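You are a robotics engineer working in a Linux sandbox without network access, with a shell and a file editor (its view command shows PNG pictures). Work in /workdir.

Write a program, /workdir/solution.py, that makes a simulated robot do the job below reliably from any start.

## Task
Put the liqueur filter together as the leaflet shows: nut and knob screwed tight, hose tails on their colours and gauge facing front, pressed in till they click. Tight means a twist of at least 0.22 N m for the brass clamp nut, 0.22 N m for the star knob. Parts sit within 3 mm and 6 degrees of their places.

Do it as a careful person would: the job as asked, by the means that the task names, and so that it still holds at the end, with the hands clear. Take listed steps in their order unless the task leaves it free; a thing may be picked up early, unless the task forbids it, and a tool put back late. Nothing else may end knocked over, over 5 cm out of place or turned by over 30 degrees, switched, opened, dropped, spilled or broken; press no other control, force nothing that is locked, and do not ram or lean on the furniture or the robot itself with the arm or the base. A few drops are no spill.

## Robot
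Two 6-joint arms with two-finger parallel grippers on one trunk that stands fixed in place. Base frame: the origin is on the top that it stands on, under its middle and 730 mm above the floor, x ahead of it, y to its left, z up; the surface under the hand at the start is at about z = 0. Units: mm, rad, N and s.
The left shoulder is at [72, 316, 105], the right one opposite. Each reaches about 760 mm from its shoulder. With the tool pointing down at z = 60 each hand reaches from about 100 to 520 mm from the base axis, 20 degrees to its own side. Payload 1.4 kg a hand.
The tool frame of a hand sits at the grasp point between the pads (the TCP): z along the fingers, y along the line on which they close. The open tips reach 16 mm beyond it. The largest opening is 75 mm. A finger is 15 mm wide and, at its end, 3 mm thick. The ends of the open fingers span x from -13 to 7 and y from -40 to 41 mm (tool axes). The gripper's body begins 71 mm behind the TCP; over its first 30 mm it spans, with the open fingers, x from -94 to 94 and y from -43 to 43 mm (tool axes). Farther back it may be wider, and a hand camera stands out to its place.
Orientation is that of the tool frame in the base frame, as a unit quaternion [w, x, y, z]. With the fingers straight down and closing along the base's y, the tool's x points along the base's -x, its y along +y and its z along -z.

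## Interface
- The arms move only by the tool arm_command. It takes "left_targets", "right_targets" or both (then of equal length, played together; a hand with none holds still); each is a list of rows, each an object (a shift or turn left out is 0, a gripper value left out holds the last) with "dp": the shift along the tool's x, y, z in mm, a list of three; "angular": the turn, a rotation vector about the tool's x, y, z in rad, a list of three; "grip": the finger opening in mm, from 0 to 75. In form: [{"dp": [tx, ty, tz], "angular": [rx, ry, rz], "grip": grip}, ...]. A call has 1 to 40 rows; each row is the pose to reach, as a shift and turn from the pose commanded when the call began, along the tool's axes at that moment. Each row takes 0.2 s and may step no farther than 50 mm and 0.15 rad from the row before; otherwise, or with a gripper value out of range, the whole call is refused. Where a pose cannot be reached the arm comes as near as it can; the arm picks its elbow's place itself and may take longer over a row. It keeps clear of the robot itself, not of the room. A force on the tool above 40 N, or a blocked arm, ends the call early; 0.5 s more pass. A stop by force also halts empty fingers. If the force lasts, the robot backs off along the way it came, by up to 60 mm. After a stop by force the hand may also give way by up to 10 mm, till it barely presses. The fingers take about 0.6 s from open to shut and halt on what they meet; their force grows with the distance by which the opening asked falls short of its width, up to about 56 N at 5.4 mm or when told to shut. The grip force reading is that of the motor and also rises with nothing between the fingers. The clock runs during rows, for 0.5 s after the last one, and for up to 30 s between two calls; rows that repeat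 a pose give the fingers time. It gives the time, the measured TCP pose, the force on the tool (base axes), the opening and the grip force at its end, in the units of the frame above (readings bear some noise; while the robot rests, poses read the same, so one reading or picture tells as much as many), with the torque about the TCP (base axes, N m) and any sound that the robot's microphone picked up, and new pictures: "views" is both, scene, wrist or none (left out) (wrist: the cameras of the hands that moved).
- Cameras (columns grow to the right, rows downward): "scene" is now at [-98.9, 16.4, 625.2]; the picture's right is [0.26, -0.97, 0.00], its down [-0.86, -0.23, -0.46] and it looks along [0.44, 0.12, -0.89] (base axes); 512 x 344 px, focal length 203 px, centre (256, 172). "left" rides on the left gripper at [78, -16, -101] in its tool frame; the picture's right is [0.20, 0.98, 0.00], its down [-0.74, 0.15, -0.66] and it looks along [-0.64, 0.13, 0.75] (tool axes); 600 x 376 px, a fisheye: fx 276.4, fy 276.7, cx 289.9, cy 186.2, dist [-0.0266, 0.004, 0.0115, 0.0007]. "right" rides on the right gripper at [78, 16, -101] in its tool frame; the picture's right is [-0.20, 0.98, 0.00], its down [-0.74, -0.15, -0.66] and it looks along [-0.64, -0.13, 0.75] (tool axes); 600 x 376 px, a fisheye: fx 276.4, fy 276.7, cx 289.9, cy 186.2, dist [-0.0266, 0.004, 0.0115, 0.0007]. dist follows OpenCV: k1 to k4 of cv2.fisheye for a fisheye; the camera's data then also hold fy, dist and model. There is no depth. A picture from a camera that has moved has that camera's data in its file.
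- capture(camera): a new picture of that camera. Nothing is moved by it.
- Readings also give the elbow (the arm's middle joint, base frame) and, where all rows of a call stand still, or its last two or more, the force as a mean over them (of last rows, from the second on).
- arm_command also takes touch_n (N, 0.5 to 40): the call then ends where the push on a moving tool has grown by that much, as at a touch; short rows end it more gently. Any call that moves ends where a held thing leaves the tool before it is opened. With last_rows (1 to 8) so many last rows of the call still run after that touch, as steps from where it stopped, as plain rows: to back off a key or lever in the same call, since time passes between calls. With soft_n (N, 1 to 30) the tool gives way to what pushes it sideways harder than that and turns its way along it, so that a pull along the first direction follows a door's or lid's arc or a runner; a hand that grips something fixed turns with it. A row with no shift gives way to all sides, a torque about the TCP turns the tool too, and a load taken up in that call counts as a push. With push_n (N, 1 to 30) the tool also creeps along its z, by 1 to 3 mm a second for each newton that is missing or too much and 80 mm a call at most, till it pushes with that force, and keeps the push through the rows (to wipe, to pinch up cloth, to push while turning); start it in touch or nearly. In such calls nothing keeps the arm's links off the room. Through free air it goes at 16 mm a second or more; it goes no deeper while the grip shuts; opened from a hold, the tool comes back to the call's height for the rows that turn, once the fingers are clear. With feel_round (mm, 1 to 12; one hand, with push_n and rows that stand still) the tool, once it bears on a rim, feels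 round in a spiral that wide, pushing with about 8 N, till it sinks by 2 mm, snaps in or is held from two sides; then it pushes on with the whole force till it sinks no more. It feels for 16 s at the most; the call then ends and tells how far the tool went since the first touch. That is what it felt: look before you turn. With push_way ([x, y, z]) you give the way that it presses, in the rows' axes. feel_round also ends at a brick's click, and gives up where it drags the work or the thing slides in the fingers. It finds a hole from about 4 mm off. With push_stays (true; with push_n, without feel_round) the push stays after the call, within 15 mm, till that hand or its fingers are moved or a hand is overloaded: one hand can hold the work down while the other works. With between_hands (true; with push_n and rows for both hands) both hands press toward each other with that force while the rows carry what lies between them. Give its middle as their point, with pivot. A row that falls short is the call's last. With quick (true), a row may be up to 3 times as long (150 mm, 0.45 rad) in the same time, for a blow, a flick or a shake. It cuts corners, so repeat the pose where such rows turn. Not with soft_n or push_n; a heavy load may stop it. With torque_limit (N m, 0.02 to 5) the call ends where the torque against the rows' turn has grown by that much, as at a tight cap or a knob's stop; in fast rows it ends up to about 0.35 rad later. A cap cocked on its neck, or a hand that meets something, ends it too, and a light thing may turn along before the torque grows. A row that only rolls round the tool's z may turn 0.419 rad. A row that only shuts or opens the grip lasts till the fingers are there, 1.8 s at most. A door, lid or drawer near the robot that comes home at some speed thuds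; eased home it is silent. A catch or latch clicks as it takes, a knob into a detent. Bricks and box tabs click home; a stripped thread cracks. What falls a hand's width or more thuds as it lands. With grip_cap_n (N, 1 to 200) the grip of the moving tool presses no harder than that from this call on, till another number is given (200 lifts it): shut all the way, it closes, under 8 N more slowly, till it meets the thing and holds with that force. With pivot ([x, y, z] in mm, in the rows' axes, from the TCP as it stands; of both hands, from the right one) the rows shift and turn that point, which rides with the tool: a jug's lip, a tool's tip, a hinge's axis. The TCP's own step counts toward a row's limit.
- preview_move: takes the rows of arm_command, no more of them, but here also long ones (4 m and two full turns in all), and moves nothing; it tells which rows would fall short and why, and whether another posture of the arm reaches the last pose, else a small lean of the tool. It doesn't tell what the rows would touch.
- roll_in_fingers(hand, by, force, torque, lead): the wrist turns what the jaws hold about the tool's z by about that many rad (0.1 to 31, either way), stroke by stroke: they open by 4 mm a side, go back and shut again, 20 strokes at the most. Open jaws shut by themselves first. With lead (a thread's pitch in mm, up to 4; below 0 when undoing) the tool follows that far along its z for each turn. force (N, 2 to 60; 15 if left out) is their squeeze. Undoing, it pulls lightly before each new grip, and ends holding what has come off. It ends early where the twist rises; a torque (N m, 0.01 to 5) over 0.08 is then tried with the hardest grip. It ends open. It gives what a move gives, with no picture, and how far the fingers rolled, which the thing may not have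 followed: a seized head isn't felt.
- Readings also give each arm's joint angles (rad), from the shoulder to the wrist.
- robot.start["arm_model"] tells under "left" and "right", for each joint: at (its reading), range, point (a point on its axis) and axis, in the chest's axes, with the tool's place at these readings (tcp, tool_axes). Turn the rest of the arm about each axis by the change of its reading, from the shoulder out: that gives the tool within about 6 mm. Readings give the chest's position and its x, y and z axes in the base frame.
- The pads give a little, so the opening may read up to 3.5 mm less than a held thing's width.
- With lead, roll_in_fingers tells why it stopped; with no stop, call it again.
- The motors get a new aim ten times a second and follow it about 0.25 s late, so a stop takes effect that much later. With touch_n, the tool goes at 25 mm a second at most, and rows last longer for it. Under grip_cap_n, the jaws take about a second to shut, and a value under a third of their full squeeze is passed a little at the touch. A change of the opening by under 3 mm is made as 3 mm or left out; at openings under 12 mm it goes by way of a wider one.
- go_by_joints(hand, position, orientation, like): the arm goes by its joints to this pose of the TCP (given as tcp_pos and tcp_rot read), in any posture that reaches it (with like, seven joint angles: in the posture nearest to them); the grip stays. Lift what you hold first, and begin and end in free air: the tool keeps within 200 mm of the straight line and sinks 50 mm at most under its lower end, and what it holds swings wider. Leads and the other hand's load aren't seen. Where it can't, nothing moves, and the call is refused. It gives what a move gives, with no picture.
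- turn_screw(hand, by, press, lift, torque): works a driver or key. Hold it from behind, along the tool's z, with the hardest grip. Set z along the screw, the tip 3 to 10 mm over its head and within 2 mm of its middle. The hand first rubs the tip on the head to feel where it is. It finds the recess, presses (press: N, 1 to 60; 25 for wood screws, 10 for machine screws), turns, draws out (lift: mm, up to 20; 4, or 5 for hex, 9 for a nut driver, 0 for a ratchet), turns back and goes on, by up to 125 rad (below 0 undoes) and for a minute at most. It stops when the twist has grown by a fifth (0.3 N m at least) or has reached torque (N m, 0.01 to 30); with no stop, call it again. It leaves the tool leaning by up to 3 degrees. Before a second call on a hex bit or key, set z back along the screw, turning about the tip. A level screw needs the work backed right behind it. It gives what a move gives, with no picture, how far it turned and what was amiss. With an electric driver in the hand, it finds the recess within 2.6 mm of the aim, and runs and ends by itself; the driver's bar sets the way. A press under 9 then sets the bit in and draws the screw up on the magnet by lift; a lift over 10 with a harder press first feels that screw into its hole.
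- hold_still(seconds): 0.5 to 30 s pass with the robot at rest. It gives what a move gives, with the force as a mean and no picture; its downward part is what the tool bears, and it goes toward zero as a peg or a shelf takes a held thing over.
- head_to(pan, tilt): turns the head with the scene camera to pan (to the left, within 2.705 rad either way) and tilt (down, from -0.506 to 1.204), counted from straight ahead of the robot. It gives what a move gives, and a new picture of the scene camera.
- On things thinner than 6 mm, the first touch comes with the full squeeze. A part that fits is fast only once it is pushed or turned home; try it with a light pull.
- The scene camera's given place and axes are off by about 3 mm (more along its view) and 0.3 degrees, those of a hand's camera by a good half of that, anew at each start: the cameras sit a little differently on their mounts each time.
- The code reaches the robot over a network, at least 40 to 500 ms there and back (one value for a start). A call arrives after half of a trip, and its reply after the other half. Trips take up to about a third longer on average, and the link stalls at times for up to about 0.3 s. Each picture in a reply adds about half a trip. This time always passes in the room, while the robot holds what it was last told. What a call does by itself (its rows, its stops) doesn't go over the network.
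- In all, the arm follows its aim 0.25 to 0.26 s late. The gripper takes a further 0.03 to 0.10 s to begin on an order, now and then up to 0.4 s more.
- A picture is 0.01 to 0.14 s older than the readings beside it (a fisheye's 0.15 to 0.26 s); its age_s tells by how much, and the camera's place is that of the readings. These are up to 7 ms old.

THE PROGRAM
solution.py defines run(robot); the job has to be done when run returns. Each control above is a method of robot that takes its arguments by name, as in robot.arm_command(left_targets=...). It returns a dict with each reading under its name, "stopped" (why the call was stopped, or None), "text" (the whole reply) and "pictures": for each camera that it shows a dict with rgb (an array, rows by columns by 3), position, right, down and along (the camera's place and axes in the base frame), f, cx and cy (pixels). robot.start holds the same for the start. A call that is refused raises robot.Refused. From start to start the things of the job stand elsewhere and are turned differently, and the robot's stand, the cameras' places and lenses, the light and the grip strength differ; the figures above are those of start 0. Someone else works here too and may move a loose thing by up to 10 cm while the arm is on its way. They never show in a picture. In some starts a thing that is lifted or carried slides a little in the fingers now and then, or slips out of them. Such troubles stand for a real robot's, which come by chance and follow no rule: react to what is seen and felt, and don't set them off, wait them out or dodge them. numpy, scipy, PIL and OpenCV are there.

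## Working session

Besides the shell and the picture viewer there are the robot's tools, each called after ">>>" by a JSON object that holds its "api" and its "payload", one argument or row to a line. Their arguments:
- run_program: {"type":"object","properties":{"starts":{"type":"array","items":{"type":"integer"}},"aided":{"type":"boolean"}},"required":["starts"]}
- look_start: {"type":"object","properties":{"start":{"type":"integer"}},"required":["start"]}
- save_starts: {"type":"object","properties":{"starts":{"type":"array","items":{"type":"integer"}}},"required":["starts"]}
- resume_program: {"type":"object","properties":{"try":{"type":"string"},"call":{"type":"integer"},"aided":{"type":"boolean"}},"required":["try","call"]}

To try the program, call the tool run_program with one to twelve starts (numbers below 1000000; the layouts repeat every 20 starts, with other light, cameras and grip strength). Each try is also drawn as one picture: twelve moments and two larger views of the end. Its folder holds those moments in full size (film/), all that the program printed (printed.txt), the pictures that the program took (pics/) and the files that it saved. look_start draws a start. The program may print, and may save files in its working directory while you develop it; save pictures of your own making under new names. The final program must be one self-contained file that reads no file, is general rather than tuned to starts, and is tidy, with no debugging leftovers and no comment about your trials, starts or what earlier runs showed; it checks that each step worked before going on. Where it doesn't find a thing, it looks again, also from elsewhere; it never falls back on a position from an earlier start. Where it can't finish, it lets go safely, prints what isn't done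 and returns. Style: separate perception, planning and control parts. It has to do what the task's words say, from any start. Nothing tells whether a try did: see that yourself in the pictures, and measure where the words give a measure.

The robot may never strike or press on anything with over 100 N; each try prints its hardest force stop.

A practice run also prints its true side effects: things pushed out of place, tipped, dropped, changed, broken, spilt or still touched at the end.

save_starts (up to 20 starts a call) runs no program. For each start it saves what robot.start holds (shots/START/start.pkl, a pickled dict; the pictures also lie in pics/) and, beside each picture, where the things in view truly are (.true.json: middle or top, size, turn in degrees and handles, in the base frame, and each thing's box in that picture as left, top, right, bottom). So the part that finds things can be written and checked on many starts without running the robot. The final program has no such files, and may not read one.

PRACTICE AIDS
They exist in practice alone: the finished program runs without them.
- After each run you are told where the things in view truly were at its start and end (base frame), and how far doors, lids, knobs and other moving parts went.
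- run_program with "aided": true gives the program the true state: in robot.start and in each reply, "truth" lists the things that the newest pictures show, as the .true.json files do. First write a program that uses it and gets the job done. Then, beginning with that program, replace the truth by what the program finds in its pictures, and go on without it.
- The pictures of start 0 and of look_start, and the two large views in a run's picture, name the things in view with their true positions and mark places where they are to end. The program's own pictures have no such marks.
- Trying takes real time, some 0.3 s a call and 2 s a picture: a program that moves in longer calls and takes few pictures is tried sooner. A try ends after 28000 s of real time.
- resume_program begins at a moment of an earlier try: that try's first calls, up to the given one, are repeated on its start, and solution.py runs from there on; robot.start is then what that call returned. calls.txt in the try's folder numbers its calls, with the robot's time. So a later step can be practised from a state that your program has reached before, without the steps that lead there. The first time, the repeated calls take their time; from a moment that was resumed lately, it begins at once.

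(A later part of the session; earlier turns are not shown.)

View /workdir/v/a.png

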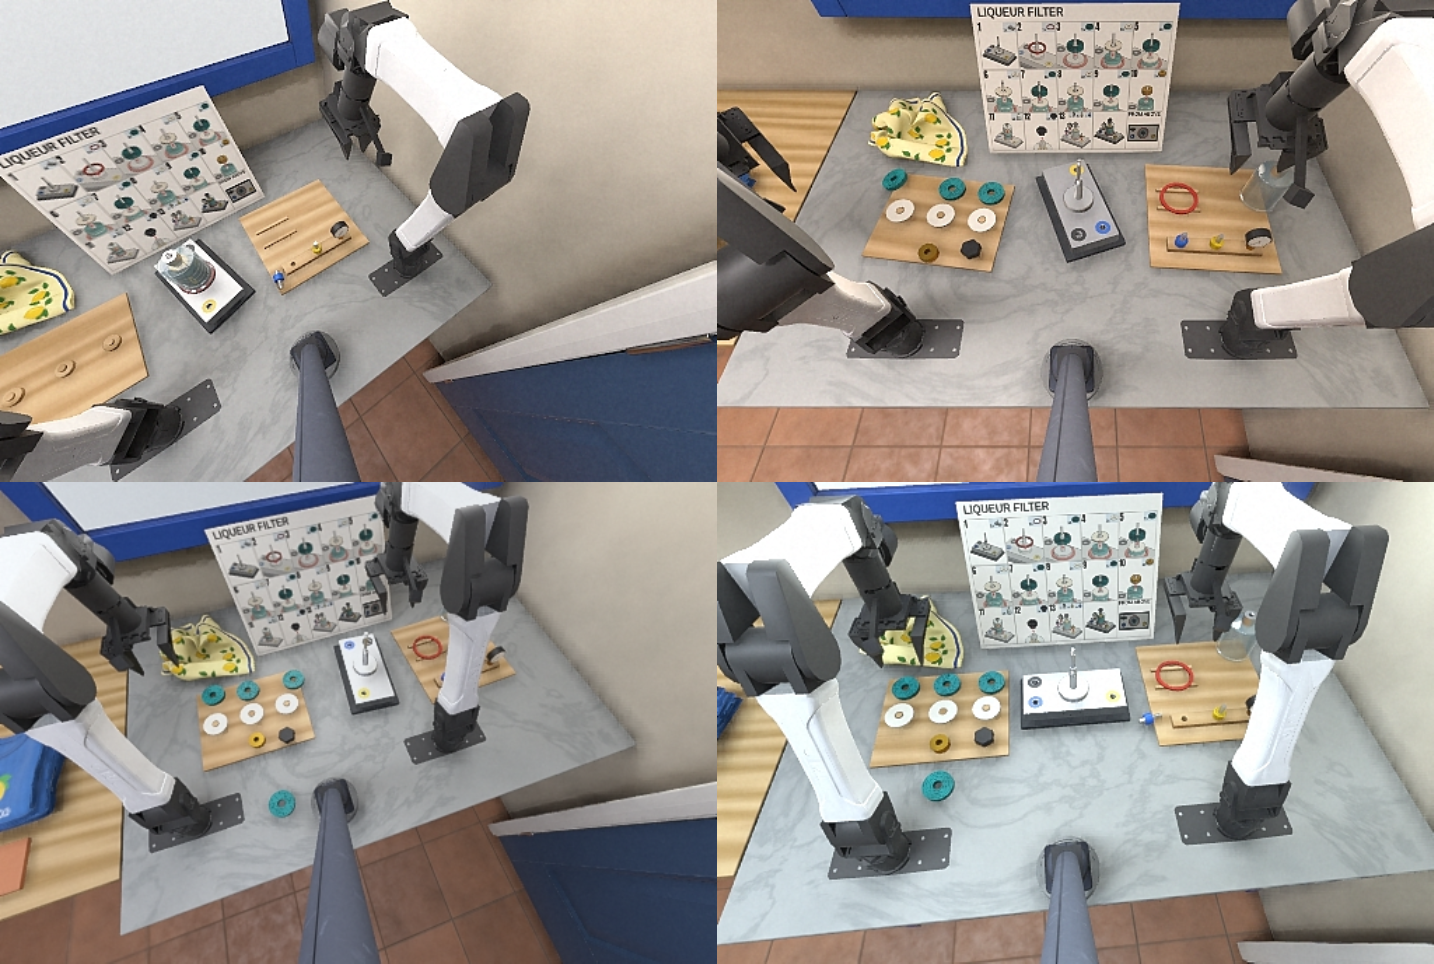

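```bash
cd /workdir && wc -l src/*.py && cat src/a_geometry.py src/b_models.py
```

```text
   343 src/a_geometry.py
   155 src/b_models.py
   578 src/c_vision.py
   666 src/d_planning.py
   246 src/e_control.py
   250 src/f_scout.py
   414 src/g_job.py
  2652 total
from copy import copy
from dataclasses import dataclass, replace
from functools import cached_property, lru_cache
from itertools import islice, product, takewhile

import cv2
import numpy as np
from scipy.optimize import least_squares
from scipy.sparse.csgraph import dijkstra
from scipy.spatial import ConvexHull, cKDTree
from scipy.spatial.transform import Rotation

# ======================================================================================
# Geometry
# ======================================================================================

EX, EY, UP = np.eye(3)
DOWN = np.diag([-1.0, 1, -1])
HANDS = ("left", "right")


def vec(*values):
    return np.array(values, float)


def unit(v):
    return v / (np.linalg.norm(v, axis=-1, keepdims=True) + 1e-12)


def norm(v):
    return float(np.linalg.norm(v))


def cross(a, b):
    return vec(a[1] * b[2] - a[2] * b[1], a[2] * b[0] - a[0] * b[2], a[0] * b[1] - a[1] * b[0])


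def flat(v):
    return vec(v[0], v[1], 0)


def turn(rotvec):
    return cv2.Rodrigues(np.asarray(rotvec, float))[0]


def spin(axis, degrees):
    return turn(np.asarray(axis, float) * np.radians(degrees))


def rotvec(R):
    return Rotation.from_matrix(R).as_rotvec()


def swing(a, b):
    """The smallest rotation that takes direction a to direction b."""
    axis = cross(a, b)
    return turn(unit(axis) * np.arctan2(norm(axis), np.dot(a, b)))


def between(a, b):
    return float(np.degrees(np.arctan2(norm(cross(a, b)), np.dot(a, b))))


def heading(v):
    return float(np.degrees(np.arctan2(v[1], v[0])))


def wrap(degrees):
    return (degrees + 180) % 360 - 180


def circle(radius, z=0.0, count=24):
    a = (np.arange(count) + 0.5) * 2 * np.pi / count
    return np.c_[radius * np.cos(a), radius * np.sin(a), np.full(count, float(z))]


def corners(xs, ys, zs):
    return np.array([(x, y, z) for x in xs for y in ys for z in zs], float)


class Pose:
    """A rigid transform: a position in mm and a rotation matrix."""

    def __init__(self, p=(0, 0, 0), R=None):
        self.p = np.array(p, float)
        self.R = np.eye(3) if R is None else np.array(R, float)

    def __call__(self, points):
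        return np.asarray(points, float) @ self.R.T + self.p

    def __matmul__(self, other):
        return Pose(self(other.p), self.R @ other.R)

    @property
    def inv(self):
        return Pose(-self.p @ self.R, self.R.T)

    @property
    def axis(self):
        return self.R[:, 2]

    @property
    def yaw(self):
        return heading(self.R[:, 0])

    @property
    def tilt(self):
        return between(self.axis, UP)

    def shifted(self, shift):
        return Pose(self.p + shift, self.R)

    def turned(self, R, about=None):
        about = self.p if about is None else about
        return Pose(about + R @ (self.p - about), R @ self.R)

    def stepped(self, step):
        return Pose(self.p + step[:3], turn(step[3:]) @ self.R)

    def minus(self, other):
        """The step (shift, rotation vector) that leads from the other pose to this one."""
        return np.r_[self.p - other.p, rotvec(self.R @ other.R.T)]

    def toward(self, other, share):
        return self.stepped(other.minus(self) * share)


class Solid:
    """The convex hull of some points, with an optional convex bore taken out of it."""

    def __init__(self, points, bore=None, colour=None):
        self.points, self.colour = np.asarray(points, float), colour
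        self.faces = self._faces(self.points)
        self.low, self.high = self.points.min(0), self.points.max(0)
        self.bore = None if bore is None else self._faces(bore)

    @staticmethod
    def _faces(points):
        return np.unique(ConvexHull(points).equations.round(5), axis=0)

    @staticmethod
    def _clip(faces, eye, rays, grow):
        gap = faces[:, :3] @ eye + faces[:, 3] - grow
        rate = rays @ faces[:, :3].T
        t = -gap / np.where(np.abs(rate) < 1e-9, 1e-9, rate)
        return np.where(rate <= -1e-9, t, 0).max(1), np.where(rate > -1e-9, t, 1e6).min(1)

    def entry(self, eye, rays, grow=0.0):
        """How far unit rays from the eye travel before they meet the solid."""
        near, far = self._clip(self.faces, eye, rays, grow)
        if self.bore is not None:
            hole_near, hole_far = self._clip(self.bore, eye, rays, -grow)
            near = np.where((hole_near <= near) & (near <= hole_far), hole_far, near)
        return np.where(near < far, near, np.inf)

    @staticmethod
    def excess(faces, points):
        return (points @ faces[:, :3].T + faces[:, 3]).max(1)

    def distance(self, points):
        """A lower bound of each point's distance from the hull; negative inside."""
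        return self.excess(self.faces, points)


def blunt(outward, slopes):
    """The normals of the two faces that meet at each point of a level edge, from their elevations."""
    return np.stack([outward * np.cos(a) + UP * np.sin(a) for a in np.radians(slopes)], 1)


class Shape:
    """A thing's solids and the edges that a camera can see on it."""

    def __init__(self, step=2.5):
        self.step = step
        self.solids, self.cones = [], []
        self.points, self.tangents, self.sides = np.zeros((0, 3)), np.zeros((0, 3)), np.zeros((0, 2, 3))

    def add(self, points, tangents, sides=0.0):
        """Adds edge points. A blunt edge, given with its two faces' normals, shows only on the outline."""
        self.points = np.vstack([self.points, points])
        self.tangents = np.vstack([self.tangents, np.broadcast_to(tangents, points.shape)])
        self.sides = np.vstack([self.sides, np.broadcast_to(sides, (len(points), 2, 3))])
        return self

    def ring(self, radius, z, at=Pose(), step=None, slopes=None):
        points = circle(radius, z, max(12, int(2 * np.pi * radius / (step or self.step))))
        sides = 0.0 if slopes is None else blunt(unit(points * [1, 1, 0]), slopes) @ at.R.T
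        return self.add(at(points), unit(np.cross(UP, points)) @ at.R.T, sides)

    def line(self, a, b, step=None):
        a, b = vec(*a), vec(*b)
        count = max(2, int(norm(b - a) / (step or self.step)))
        return self.add(a + np.outer((np.arange(count) + 0.5) / count, b - a), unit(b - a))

    def tube(self, radius, low, high, bore=0.0, top_radius=None, at=Pose(), rings=True, colour=None):
        top_radius = radius if top_radius is None else top_radius
        hull = np.vstack([circle(radius, low, 28), circle(top_radius, high, 28)])
        hole = at(np.vstack([circle(bore, low - 1, 20), circle(bore, high + 1, 20)])) if bore else None
        self.solids.append(Solid(at(hull), hole, colour))
        self.cones.append((at, radius, low, top_radius, high))
        if rings:
            self.ring(radius, low, at).ring(top_radius, high, at)
            if bore:
                self.ring(bore, low, at).ring(bore, high, at)
        return self

    def drum(self, radius, low, high, chamfer, at=Pose(), colour=None):
        """A cylinder with chamfered rims."""
        rims = [(radius - chamfer, low, (-90, -45)), (radius, low + chamfer, (-45, 0)),
                (radius, high - chamfer, (0, 45)), (radius - chamfer, high, (45, 90))]
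        self.solids.append(Solid(at(np.vstack([circle(r, z, 24) for r, z, _ in rims])), None, colour))
        self.cones.append((at, radius, low + chamfer, radius, high - chamfer))
        for r, z, slopes in rims:
            self.ring(r, z, at, slopes=slopes)
        return self

    def prism(self, outline, low, high, step=None, colour=None):
        lower = np.c_[outline, np.full(len(outline), low)]
        upper = np.c_[outline, np.full(len(outline), high)]
        self.solids.append(Solid(np.vstack([lower, upper]), None, colour))
        for i in range(len(outline)):
            self.line(lower[i - 1], lower[i], step).line(upper[i - 1], upper[i], step)
            self.line(lower[i], upper[i], step)
        return self

    def block(self, half_x, half_y, low, high, step=None):
        return self.prism(vec(half_x, half_y) * [[1, 1], [-1, 1], [-1, -1], [1, -1]], low, high, step)

    def edges(self, eye):
        """Edge points and their tangents, with the outlines of round parts as seen from the eye."""
        shown = np.einsum("ijk,ik->ij", self.sides, eye - self.points).prod(1) <= 0
        points, tangents = [self.points[shown]], [self.tangents[shown]]
        for at, r0, z0, r1, z1 in self.cones:
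            e = at.inv(eye)
            reach = (r0 + (r1 - r0) * (e[2] - z0) / (z1 - z0)) / max(norm(e[:2]), 1e-6)
            if abs(reach) < 0.95 and z1 - z0 > 3:
                count = max(2, int((z1 - z0) / min(self.step, 2.0)))
                for side in (1, -1):
                    out = turn(UP * (np.arctan2(e[1], e[0]) + side * np.arccos(reach)))[:, 0]
                    a, b = at(out * r0 + UP * z0), at(out * r1 + UP * z1)
                    points.append(a + np.outer((np.arange(count) + 0.5) / count, b - a))
                    tangents.append(np.tile(unit(b - a), (count, 1)))
        return np.vstack(points), np.vstack(tangents)

    @cached_property
    def hull(self):
        return np.vstack([s.points for s in self.solids])

    @cached_property
    def ball(self):
        middle = (self.hull.min(0) + self.hull.max(0)) / 2
        return middle, np.linalg.norm(self.hull - middle, axis=1).max()

    @cached_property
    def skin(self):
        """Points about 4 mm apart all over the outside."""
        points = [self.points]
        for solid in self.solids:
            for a, b, c in solid.points[ConvexHull(solid.points).simplices]:
                count = int(max(norm(b - a), norm(c - a), norm(c - b)) / 3) + 1
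                u, v = np.array([(i, j) for i in range(count + 1) for j in range(count + 1 - i)]).T / count
                face = a + np.outer(u, b - a) + np.outer(v, c - a)
                points.append(face if solid.bore is None else face[solid.excess(solid.bore, face) > 0])
        points = np.vstack(points)
        return points[np.unique(np.floor(points / 4), axis=0, return_index=True)[1]]

    def gap(self, points, most=30.0):
        """About how far the nearest of some points is, up to a limit."""
        for solid in self.solids:
            near = points[((points > solid.low - most) & (points < solid.high + most)).all(1)]
            if len(near):
                most = min(most, solid.distance(near).min())
        return most

    def entry(self, eye, rays, grow=0.0):
        return np.min([s.entry(eye, rays, grow) for s in self.solids], axis=0)

    def distance(self, points):
        return np.min([s.distance(points) for s in self.solids], axis=0)


def angle_about(axis, a, b):
    a, b = a - axis * (a @ axis), b - axis * (b @ axis)
    return np.arctan2(axis @ cross(a, b), a @ b)


class Chain:
    """One arm's kinematics: a turning base, three parallel joints and a two-joint wrist."""

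    def __init__(self, model, chest):
        used = [i for i, axis in enumerate(model["axis"]) if any(axis)]
        self.home = np.array(model["at"])[used]
        self.low, self.high = np.array(model["range"])[used].T
        self.points = np.array(model["point"])[used] + chest
        self.axes = unit(np.array(model["axis"])[used])
        self.tool = Pose(np.array(model["tcp"]) + chest,
                         Rotation.from_matrix(np.array(model["tool_axes"]).T).as_matrix())
        p, a = self.points, self.axes
        self.wrist = p[5] + a[5] * ((p[4] - p[5]) @ a[5])
        self.foot = flat(p[0])

    def frames(self, q):
        """The tool's pose, and a point on and the direction of every joint's axis."""
        link, points, axes = Pose(), [], []
        for point, axis, angle in zip(self.points, self.axes, q - self.home):
            points.append(link(point))
            axes.append(link.R @ axis)
            link = link @ Pose().turned(turn(axis * angle), point)
        return link @ self.tool, np.array(points), np.array(axes)

    def pose(self, q):
        return self.frames(q)[0]

    def jacobian(self, q, point=None):
        tool, points, axes = self.frames(q)
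        return np.vstack([np.cross(axes, (tool.p if point is None else point) - points).T, axes.T])

    def solve(self, pose):
        """The joint angles for a pose, whatever their limits; None if it is too far away."""
        p, a = self.points, self.axes
        motion = pose @ self.tool.inv
        swivel = angle_about(a[0], cross(a[1], UP), motion(self.wrist) - p[0])
        motion = motion.turned(turn(-a[0] * swivel), p[0])
        last = motion.R @ a[5]
        fifth = unit(cross(a[3], last)) * np.sign(cross(a[3], a[5]) @ a[4])
        bend = angle_about(a[3], a[4], fifth)
        bent = turn(a[3] * bend)
        span = motion(self.wrist) - bent @ (self.wrist - p[3]) - p[1]
        upper, fore = p[2] - p[1], p[3] - p[2]
        cosine = (span @ span - upper @ upper - fore @ fore) / (2 * norm(upper) * norm(fore))
        if abs(cosine) > 0.999:
            return None
        elbow = np.arccos(cosine) - angle_about(a[2], upper, fore)
        shoulder = angle_about(a[1], upper + turn(a[2] * elbow) @ fore, span)
        lean = angle_about(fifth, bent @ a[5], last)
        roll = angle_about(last, fifth, motion.R @ a[4])
        q = self.home + [swivel, shoulder, elbow, bend - shoulder - elbow, lean, roll]
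        middle = (self.low + self.high) / 2
        return middle + (q - middle + np.pi) % (2 * np.pi) - np.pi

    def room(self, q):
        """The least angle that is left to any joint's end."""
        return float(np.min(np.minimum(q - self.low, self.high - q)))
from a_geometry import *
# ======================================================================================
# Models of the hand and the parts
# ======================================================================================


PAD_POINT = vec(1.5, 0, 11)


@lru_cache(maxsize=None)
def hand_shape(hand, width):
    """The gripper at an opening in whole mm, with the outline that its own camera sees."""
    shape = Shape(2.0)
    tip = [(7, 0, 16), (7, 2.7, 16), (-4, 0, 15), (-4, 2.7, 15)]
    kink = [(7, 0, -12), (7, 7.5, -12), (-28, 0, -12), (-28, 5, -12)]
    root = [(7, 23, -50), (7, 23, -68), (7, 3, -68), (-84, 3, -62), (-84, 23, -68), (-84, 3, -68)]
    outline = [(7.3, 18.5, -38.5), (7.2, 7.6, -12.1), (7.1, 2.7, 15.9), (6.6, 0.2, 15.4),
               (-4.3, 0, 14.8), (-23.1, 0.5, -6), (-42.2, 1.9, -27.5)]
    for side in (1, -1):
        for points in (tip + kink, kink + root):
            shape.solids.append(Solid((np.array(points) + EY * width / 2) * [1, side, 1]))
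        line = (np.array(outline) + EY * width / 2) * [1, side, 1]
        for a, b in zip(line, line[1:]):
            shape.line(a, b)
    shape.solids.append(Solid(corners((8, -92), (-48, 48), (-63, -200))))
    return shape


@lru_cache(maxsize=None)
def hand_body(hand, width):
    """All of a hand that can meet something: fingers, body, camera and wrist."""
    side = 16 if hand == "right" else -16
    camera = np.vstack([corners((64, 94), (side - 20, side + 20), (-90, -132)), corners((8,), (-25, 25), (-105, -150))])
    body = Shape()
    body.solids = hand_shape(hand, width).solids[:4] + [
        Solid(corners((8, -94), (-45, 45), (-68, -135))), Solid(camera),
        Solid(corners((-5, -120), (-38, 38), (-135, -275)))]
    body.bulk = np.vstack([solid.points for solid in body.solids[4:]])
    tips = [solid.points for solid in body.solids[:4:2]]
    body.soles = np.vstack([body.hull] + [np.linspace(tip[:4], tip[4:], 9).reshape(-1, 3) for tip in tips])
    return body


DECK, BOSS_TOP, SLEEVE_TOP, THREAD_TOP, ROD_TOP = 40.0, 52.1, 97.4, 110.5, 161.0
PORTS = {"blue tail": vec(-80, -24, DECK), "yellow tail": vec(80, -24, DECK), "gauge": vec(-80, 28, DECK)}


def base_shape():
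    shape = Shape().block(114.6, 64.9, 2.8, 13, 6).block(104.9, 49.8, 13, DECK, 4)
    for port in PORTS.values():
        shape.ring(15.15, 0.6, Pose(port)).ring(7.0, 0.6, Pose(port))
    shape.tube(32.4, DECK, BOSS_TOP - 2.2).ring(30.2, BOSS_TOP)
    shape.tube(32.4, BOSS_TOP - 2.2, BOSS_TOP, top_radius=30.2, rings=False)
    return shape.tube(7.9, BOSS_TOP, SLEEVE_TOP).tube(6.1, SLEEVE_TOP, THREAD_TOP).tube(3.9, THREAD_TOP, ROD_TOP)


def knob_shape():
    angles = np.arange(72) * np.pi / 36
    rays = np.c_[np.cos(angles), np.sin(angles), 0 * angles]
    star = rays * (18.8 + 1.2 * np.cos(6 * angles))[:, None]
    along = unit(np.roll(star, -1, 0) - np.roll(star, 1, 0))
    shape = Shape(1.8)
    for inset, z, slopes in ((0, 13.3, (-90, 0)), (0, 24.4, (0, 50)), (2, 26, (50, 90))):
        shape.add(star - inset * rays + UP * z, along, blunt(np.cross(along, UP), slopes))
    shape.solids.append(Solid(np.vstack([0.96 * star[::6] + UP * z for z in (13.3, 25)]), None, "dark"))
    return shape.tube(10.7, 0, 13.3, colour="dark")


def tail_shape(colour):
    shape = Shape(1.5).tube(5, -12, 0).drum(12, 0, 16, 0.8, colour=colour)
    for low in (16, 22.7, 29.4):
        shape.tube(6.2, low, low + 6.6, top_radius=4.5, rings=False)
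    return shape.ring(4.5, 36.6)


def gauge_shape():
    dial = Pose((0, 0, 36.8), spin(EX, 90))
    shape = Shape(1.8).tube(5, -12, 0).prism(circle(9.3, 0, 6)[:, :2], 0, 15.5, colour="gold")
    shape.drum(22.5, -9, 9, 0.7, dial, "dark").ring(19.8, 9.2, dial)
    shape.solids.append(Solid(dial(np.vstack([circle(20.1, 8), circle(20.1, 9.1)])), None, "light"))
    return shape


def bowl_shape():
    shape = Shape(4.0).tube(41, 0, 4.2).tube(37, 4.2, 85, rings=False).ring(37, 85, step=3)
    shape.tube(14, 88, 105, 6, rings=False).ring(14, 88, step=2)
    return shape.ring(14, 105, step=1.2).ring(6, 105, step=1.5)


def lying(height, rolls=(0,), count=16):
    return [Pose(UP * height, spin(UP, yaw) @ spin(EY, 90) @ spin(UP, roll))
            for yaw in np.arange(count) * 360 / count for roll in rolls]


def upright(height=0.0, yaws=(0,)):
    return [Pose(UP * height, spin(UP, yaw)) for yaw in yaws]


@dataclass(eq=False)
class Kind:
    """A sort of part: its shape, the coloured spot by which it is found, and how it may rest."""

    name: str
    shape: Shape
    colours: tuple
    radii: tuple
    middle: float
    rests: list
    count: int = 1
    round: bool = True
    support: float = 0.6
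    squeeze: float = 30.0
    lies: tuple = (np.eye(3),)


@dataclass(eq=False)
class Part:
    """A part and where it is: in the base frame, or in the tool frame while a hand holds it."""

    kind: Kind
    pose: Pose
    mounted: bool = False

    @property
    def middle(self):
        return self.pose(self.kind.shape.ball[0])


BOARD_TOP, RAIL_TOP, RACK_TOP = 8.0, 16.0, 21.0
SIDEWAYS = spin(EY, 90)
TAIL_RESTS = upright(RACK_TOP) + lying(16)
GAUGE_RESTS = upright(RACK_TOP, range(0, 360, 30)) + lying(14, (90, 270)) + lying(20, (45, 135, 225, 315))
GAUGE_RESTS += lying(23, (0, 180))
BOWL_RESTS = upright(6) + [Pose(UP * 6, spin(UP, yaw) @ spin(EY, 10)) for yaw in range(0, 360, 60)]

BASE = base_shape()
DISC_BOARD, BOWL_BOARD = Shape().block(109, 135, 0, BOARD_TOP, 8), Shape().block(135, 130, 0, BOARD_TOP, 8)
BOARD_FIXTURES = [(Shape().block(15, 90, BOARD_TOP, RACK_TOP - 0.5), Pose((-85, 0, 0)))]
PLATE = Shape().block(36, 100, 0, 10)
PLATES = [(PLATE, Pose((60, y, 0))) for y in (300, -300)]
NECK = Shape(1.0).tube(14, DECK + 93, DECK + 110, 6).tube(3.9, DECK + 110, ROD_TOP)
SEAL = Kind("seal", Shape().tube(41.5, 0, 5, 33.8, colour="red"), ("red",), (32, 43), 3, upright(RAIL_TOP),
            squeeze=10)
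DISC = Kind("drain disc", Shape().tube(28.8, 0, 9.8, 8.8, colour="teal"), ("teal",), (9, 29), 5, upright(5), 4)
PAD = Kind("filter pad", Shape().tube(29, 0, 4, 9, colour="light"), ("white",), (10, 28), 2, upright(RAIL_TOP), 3,
           squeeze=6)
NUT = Kind("clamp nut", Shape(2.0).tube(18.45, 0, 14, 6.6, colour="gold"), ("gold",), (0, 18), 7, upright(6))
KNOB = Kind("star knob", knob_shape(), ("dark",), (0, 19), 18, upright(6, (0, 15, 30, 45)), round=False)
BOWL = Kind("bowl", bowl_shape(), (), (), 105, BOWL_RESTS, support=0.38)
BLUE = Kind("blue tail", tail_shape("blue"), ("blue",), (0, 12), 8, TAIL_RESTS, support=0.52, lies=(SIDEWAYS,))
YELLOW = Kind("yellow tail", tail_shape("yellow"), ("yellow",), (0, 12), 8, TAIL_RESTS, support=0.52, lies=(SIDEWAYS,))
GAUGE = Kind("gauge", gauge_shape(), ("dark", "white"), (0, 17), 36.8, GAUGE_RESTS, round=False,
             lies=(spin(EX, 90), spin(EX, -90), spin(EY, 69), spin(EY, -69)))
FITTINGS = (GAUGE, BLUE, YELLOW)
KINDS = (SEAL, DISC, PAD, NUT, KNOB, BOWL, BLUE, YELLOW, GAUGE)
```

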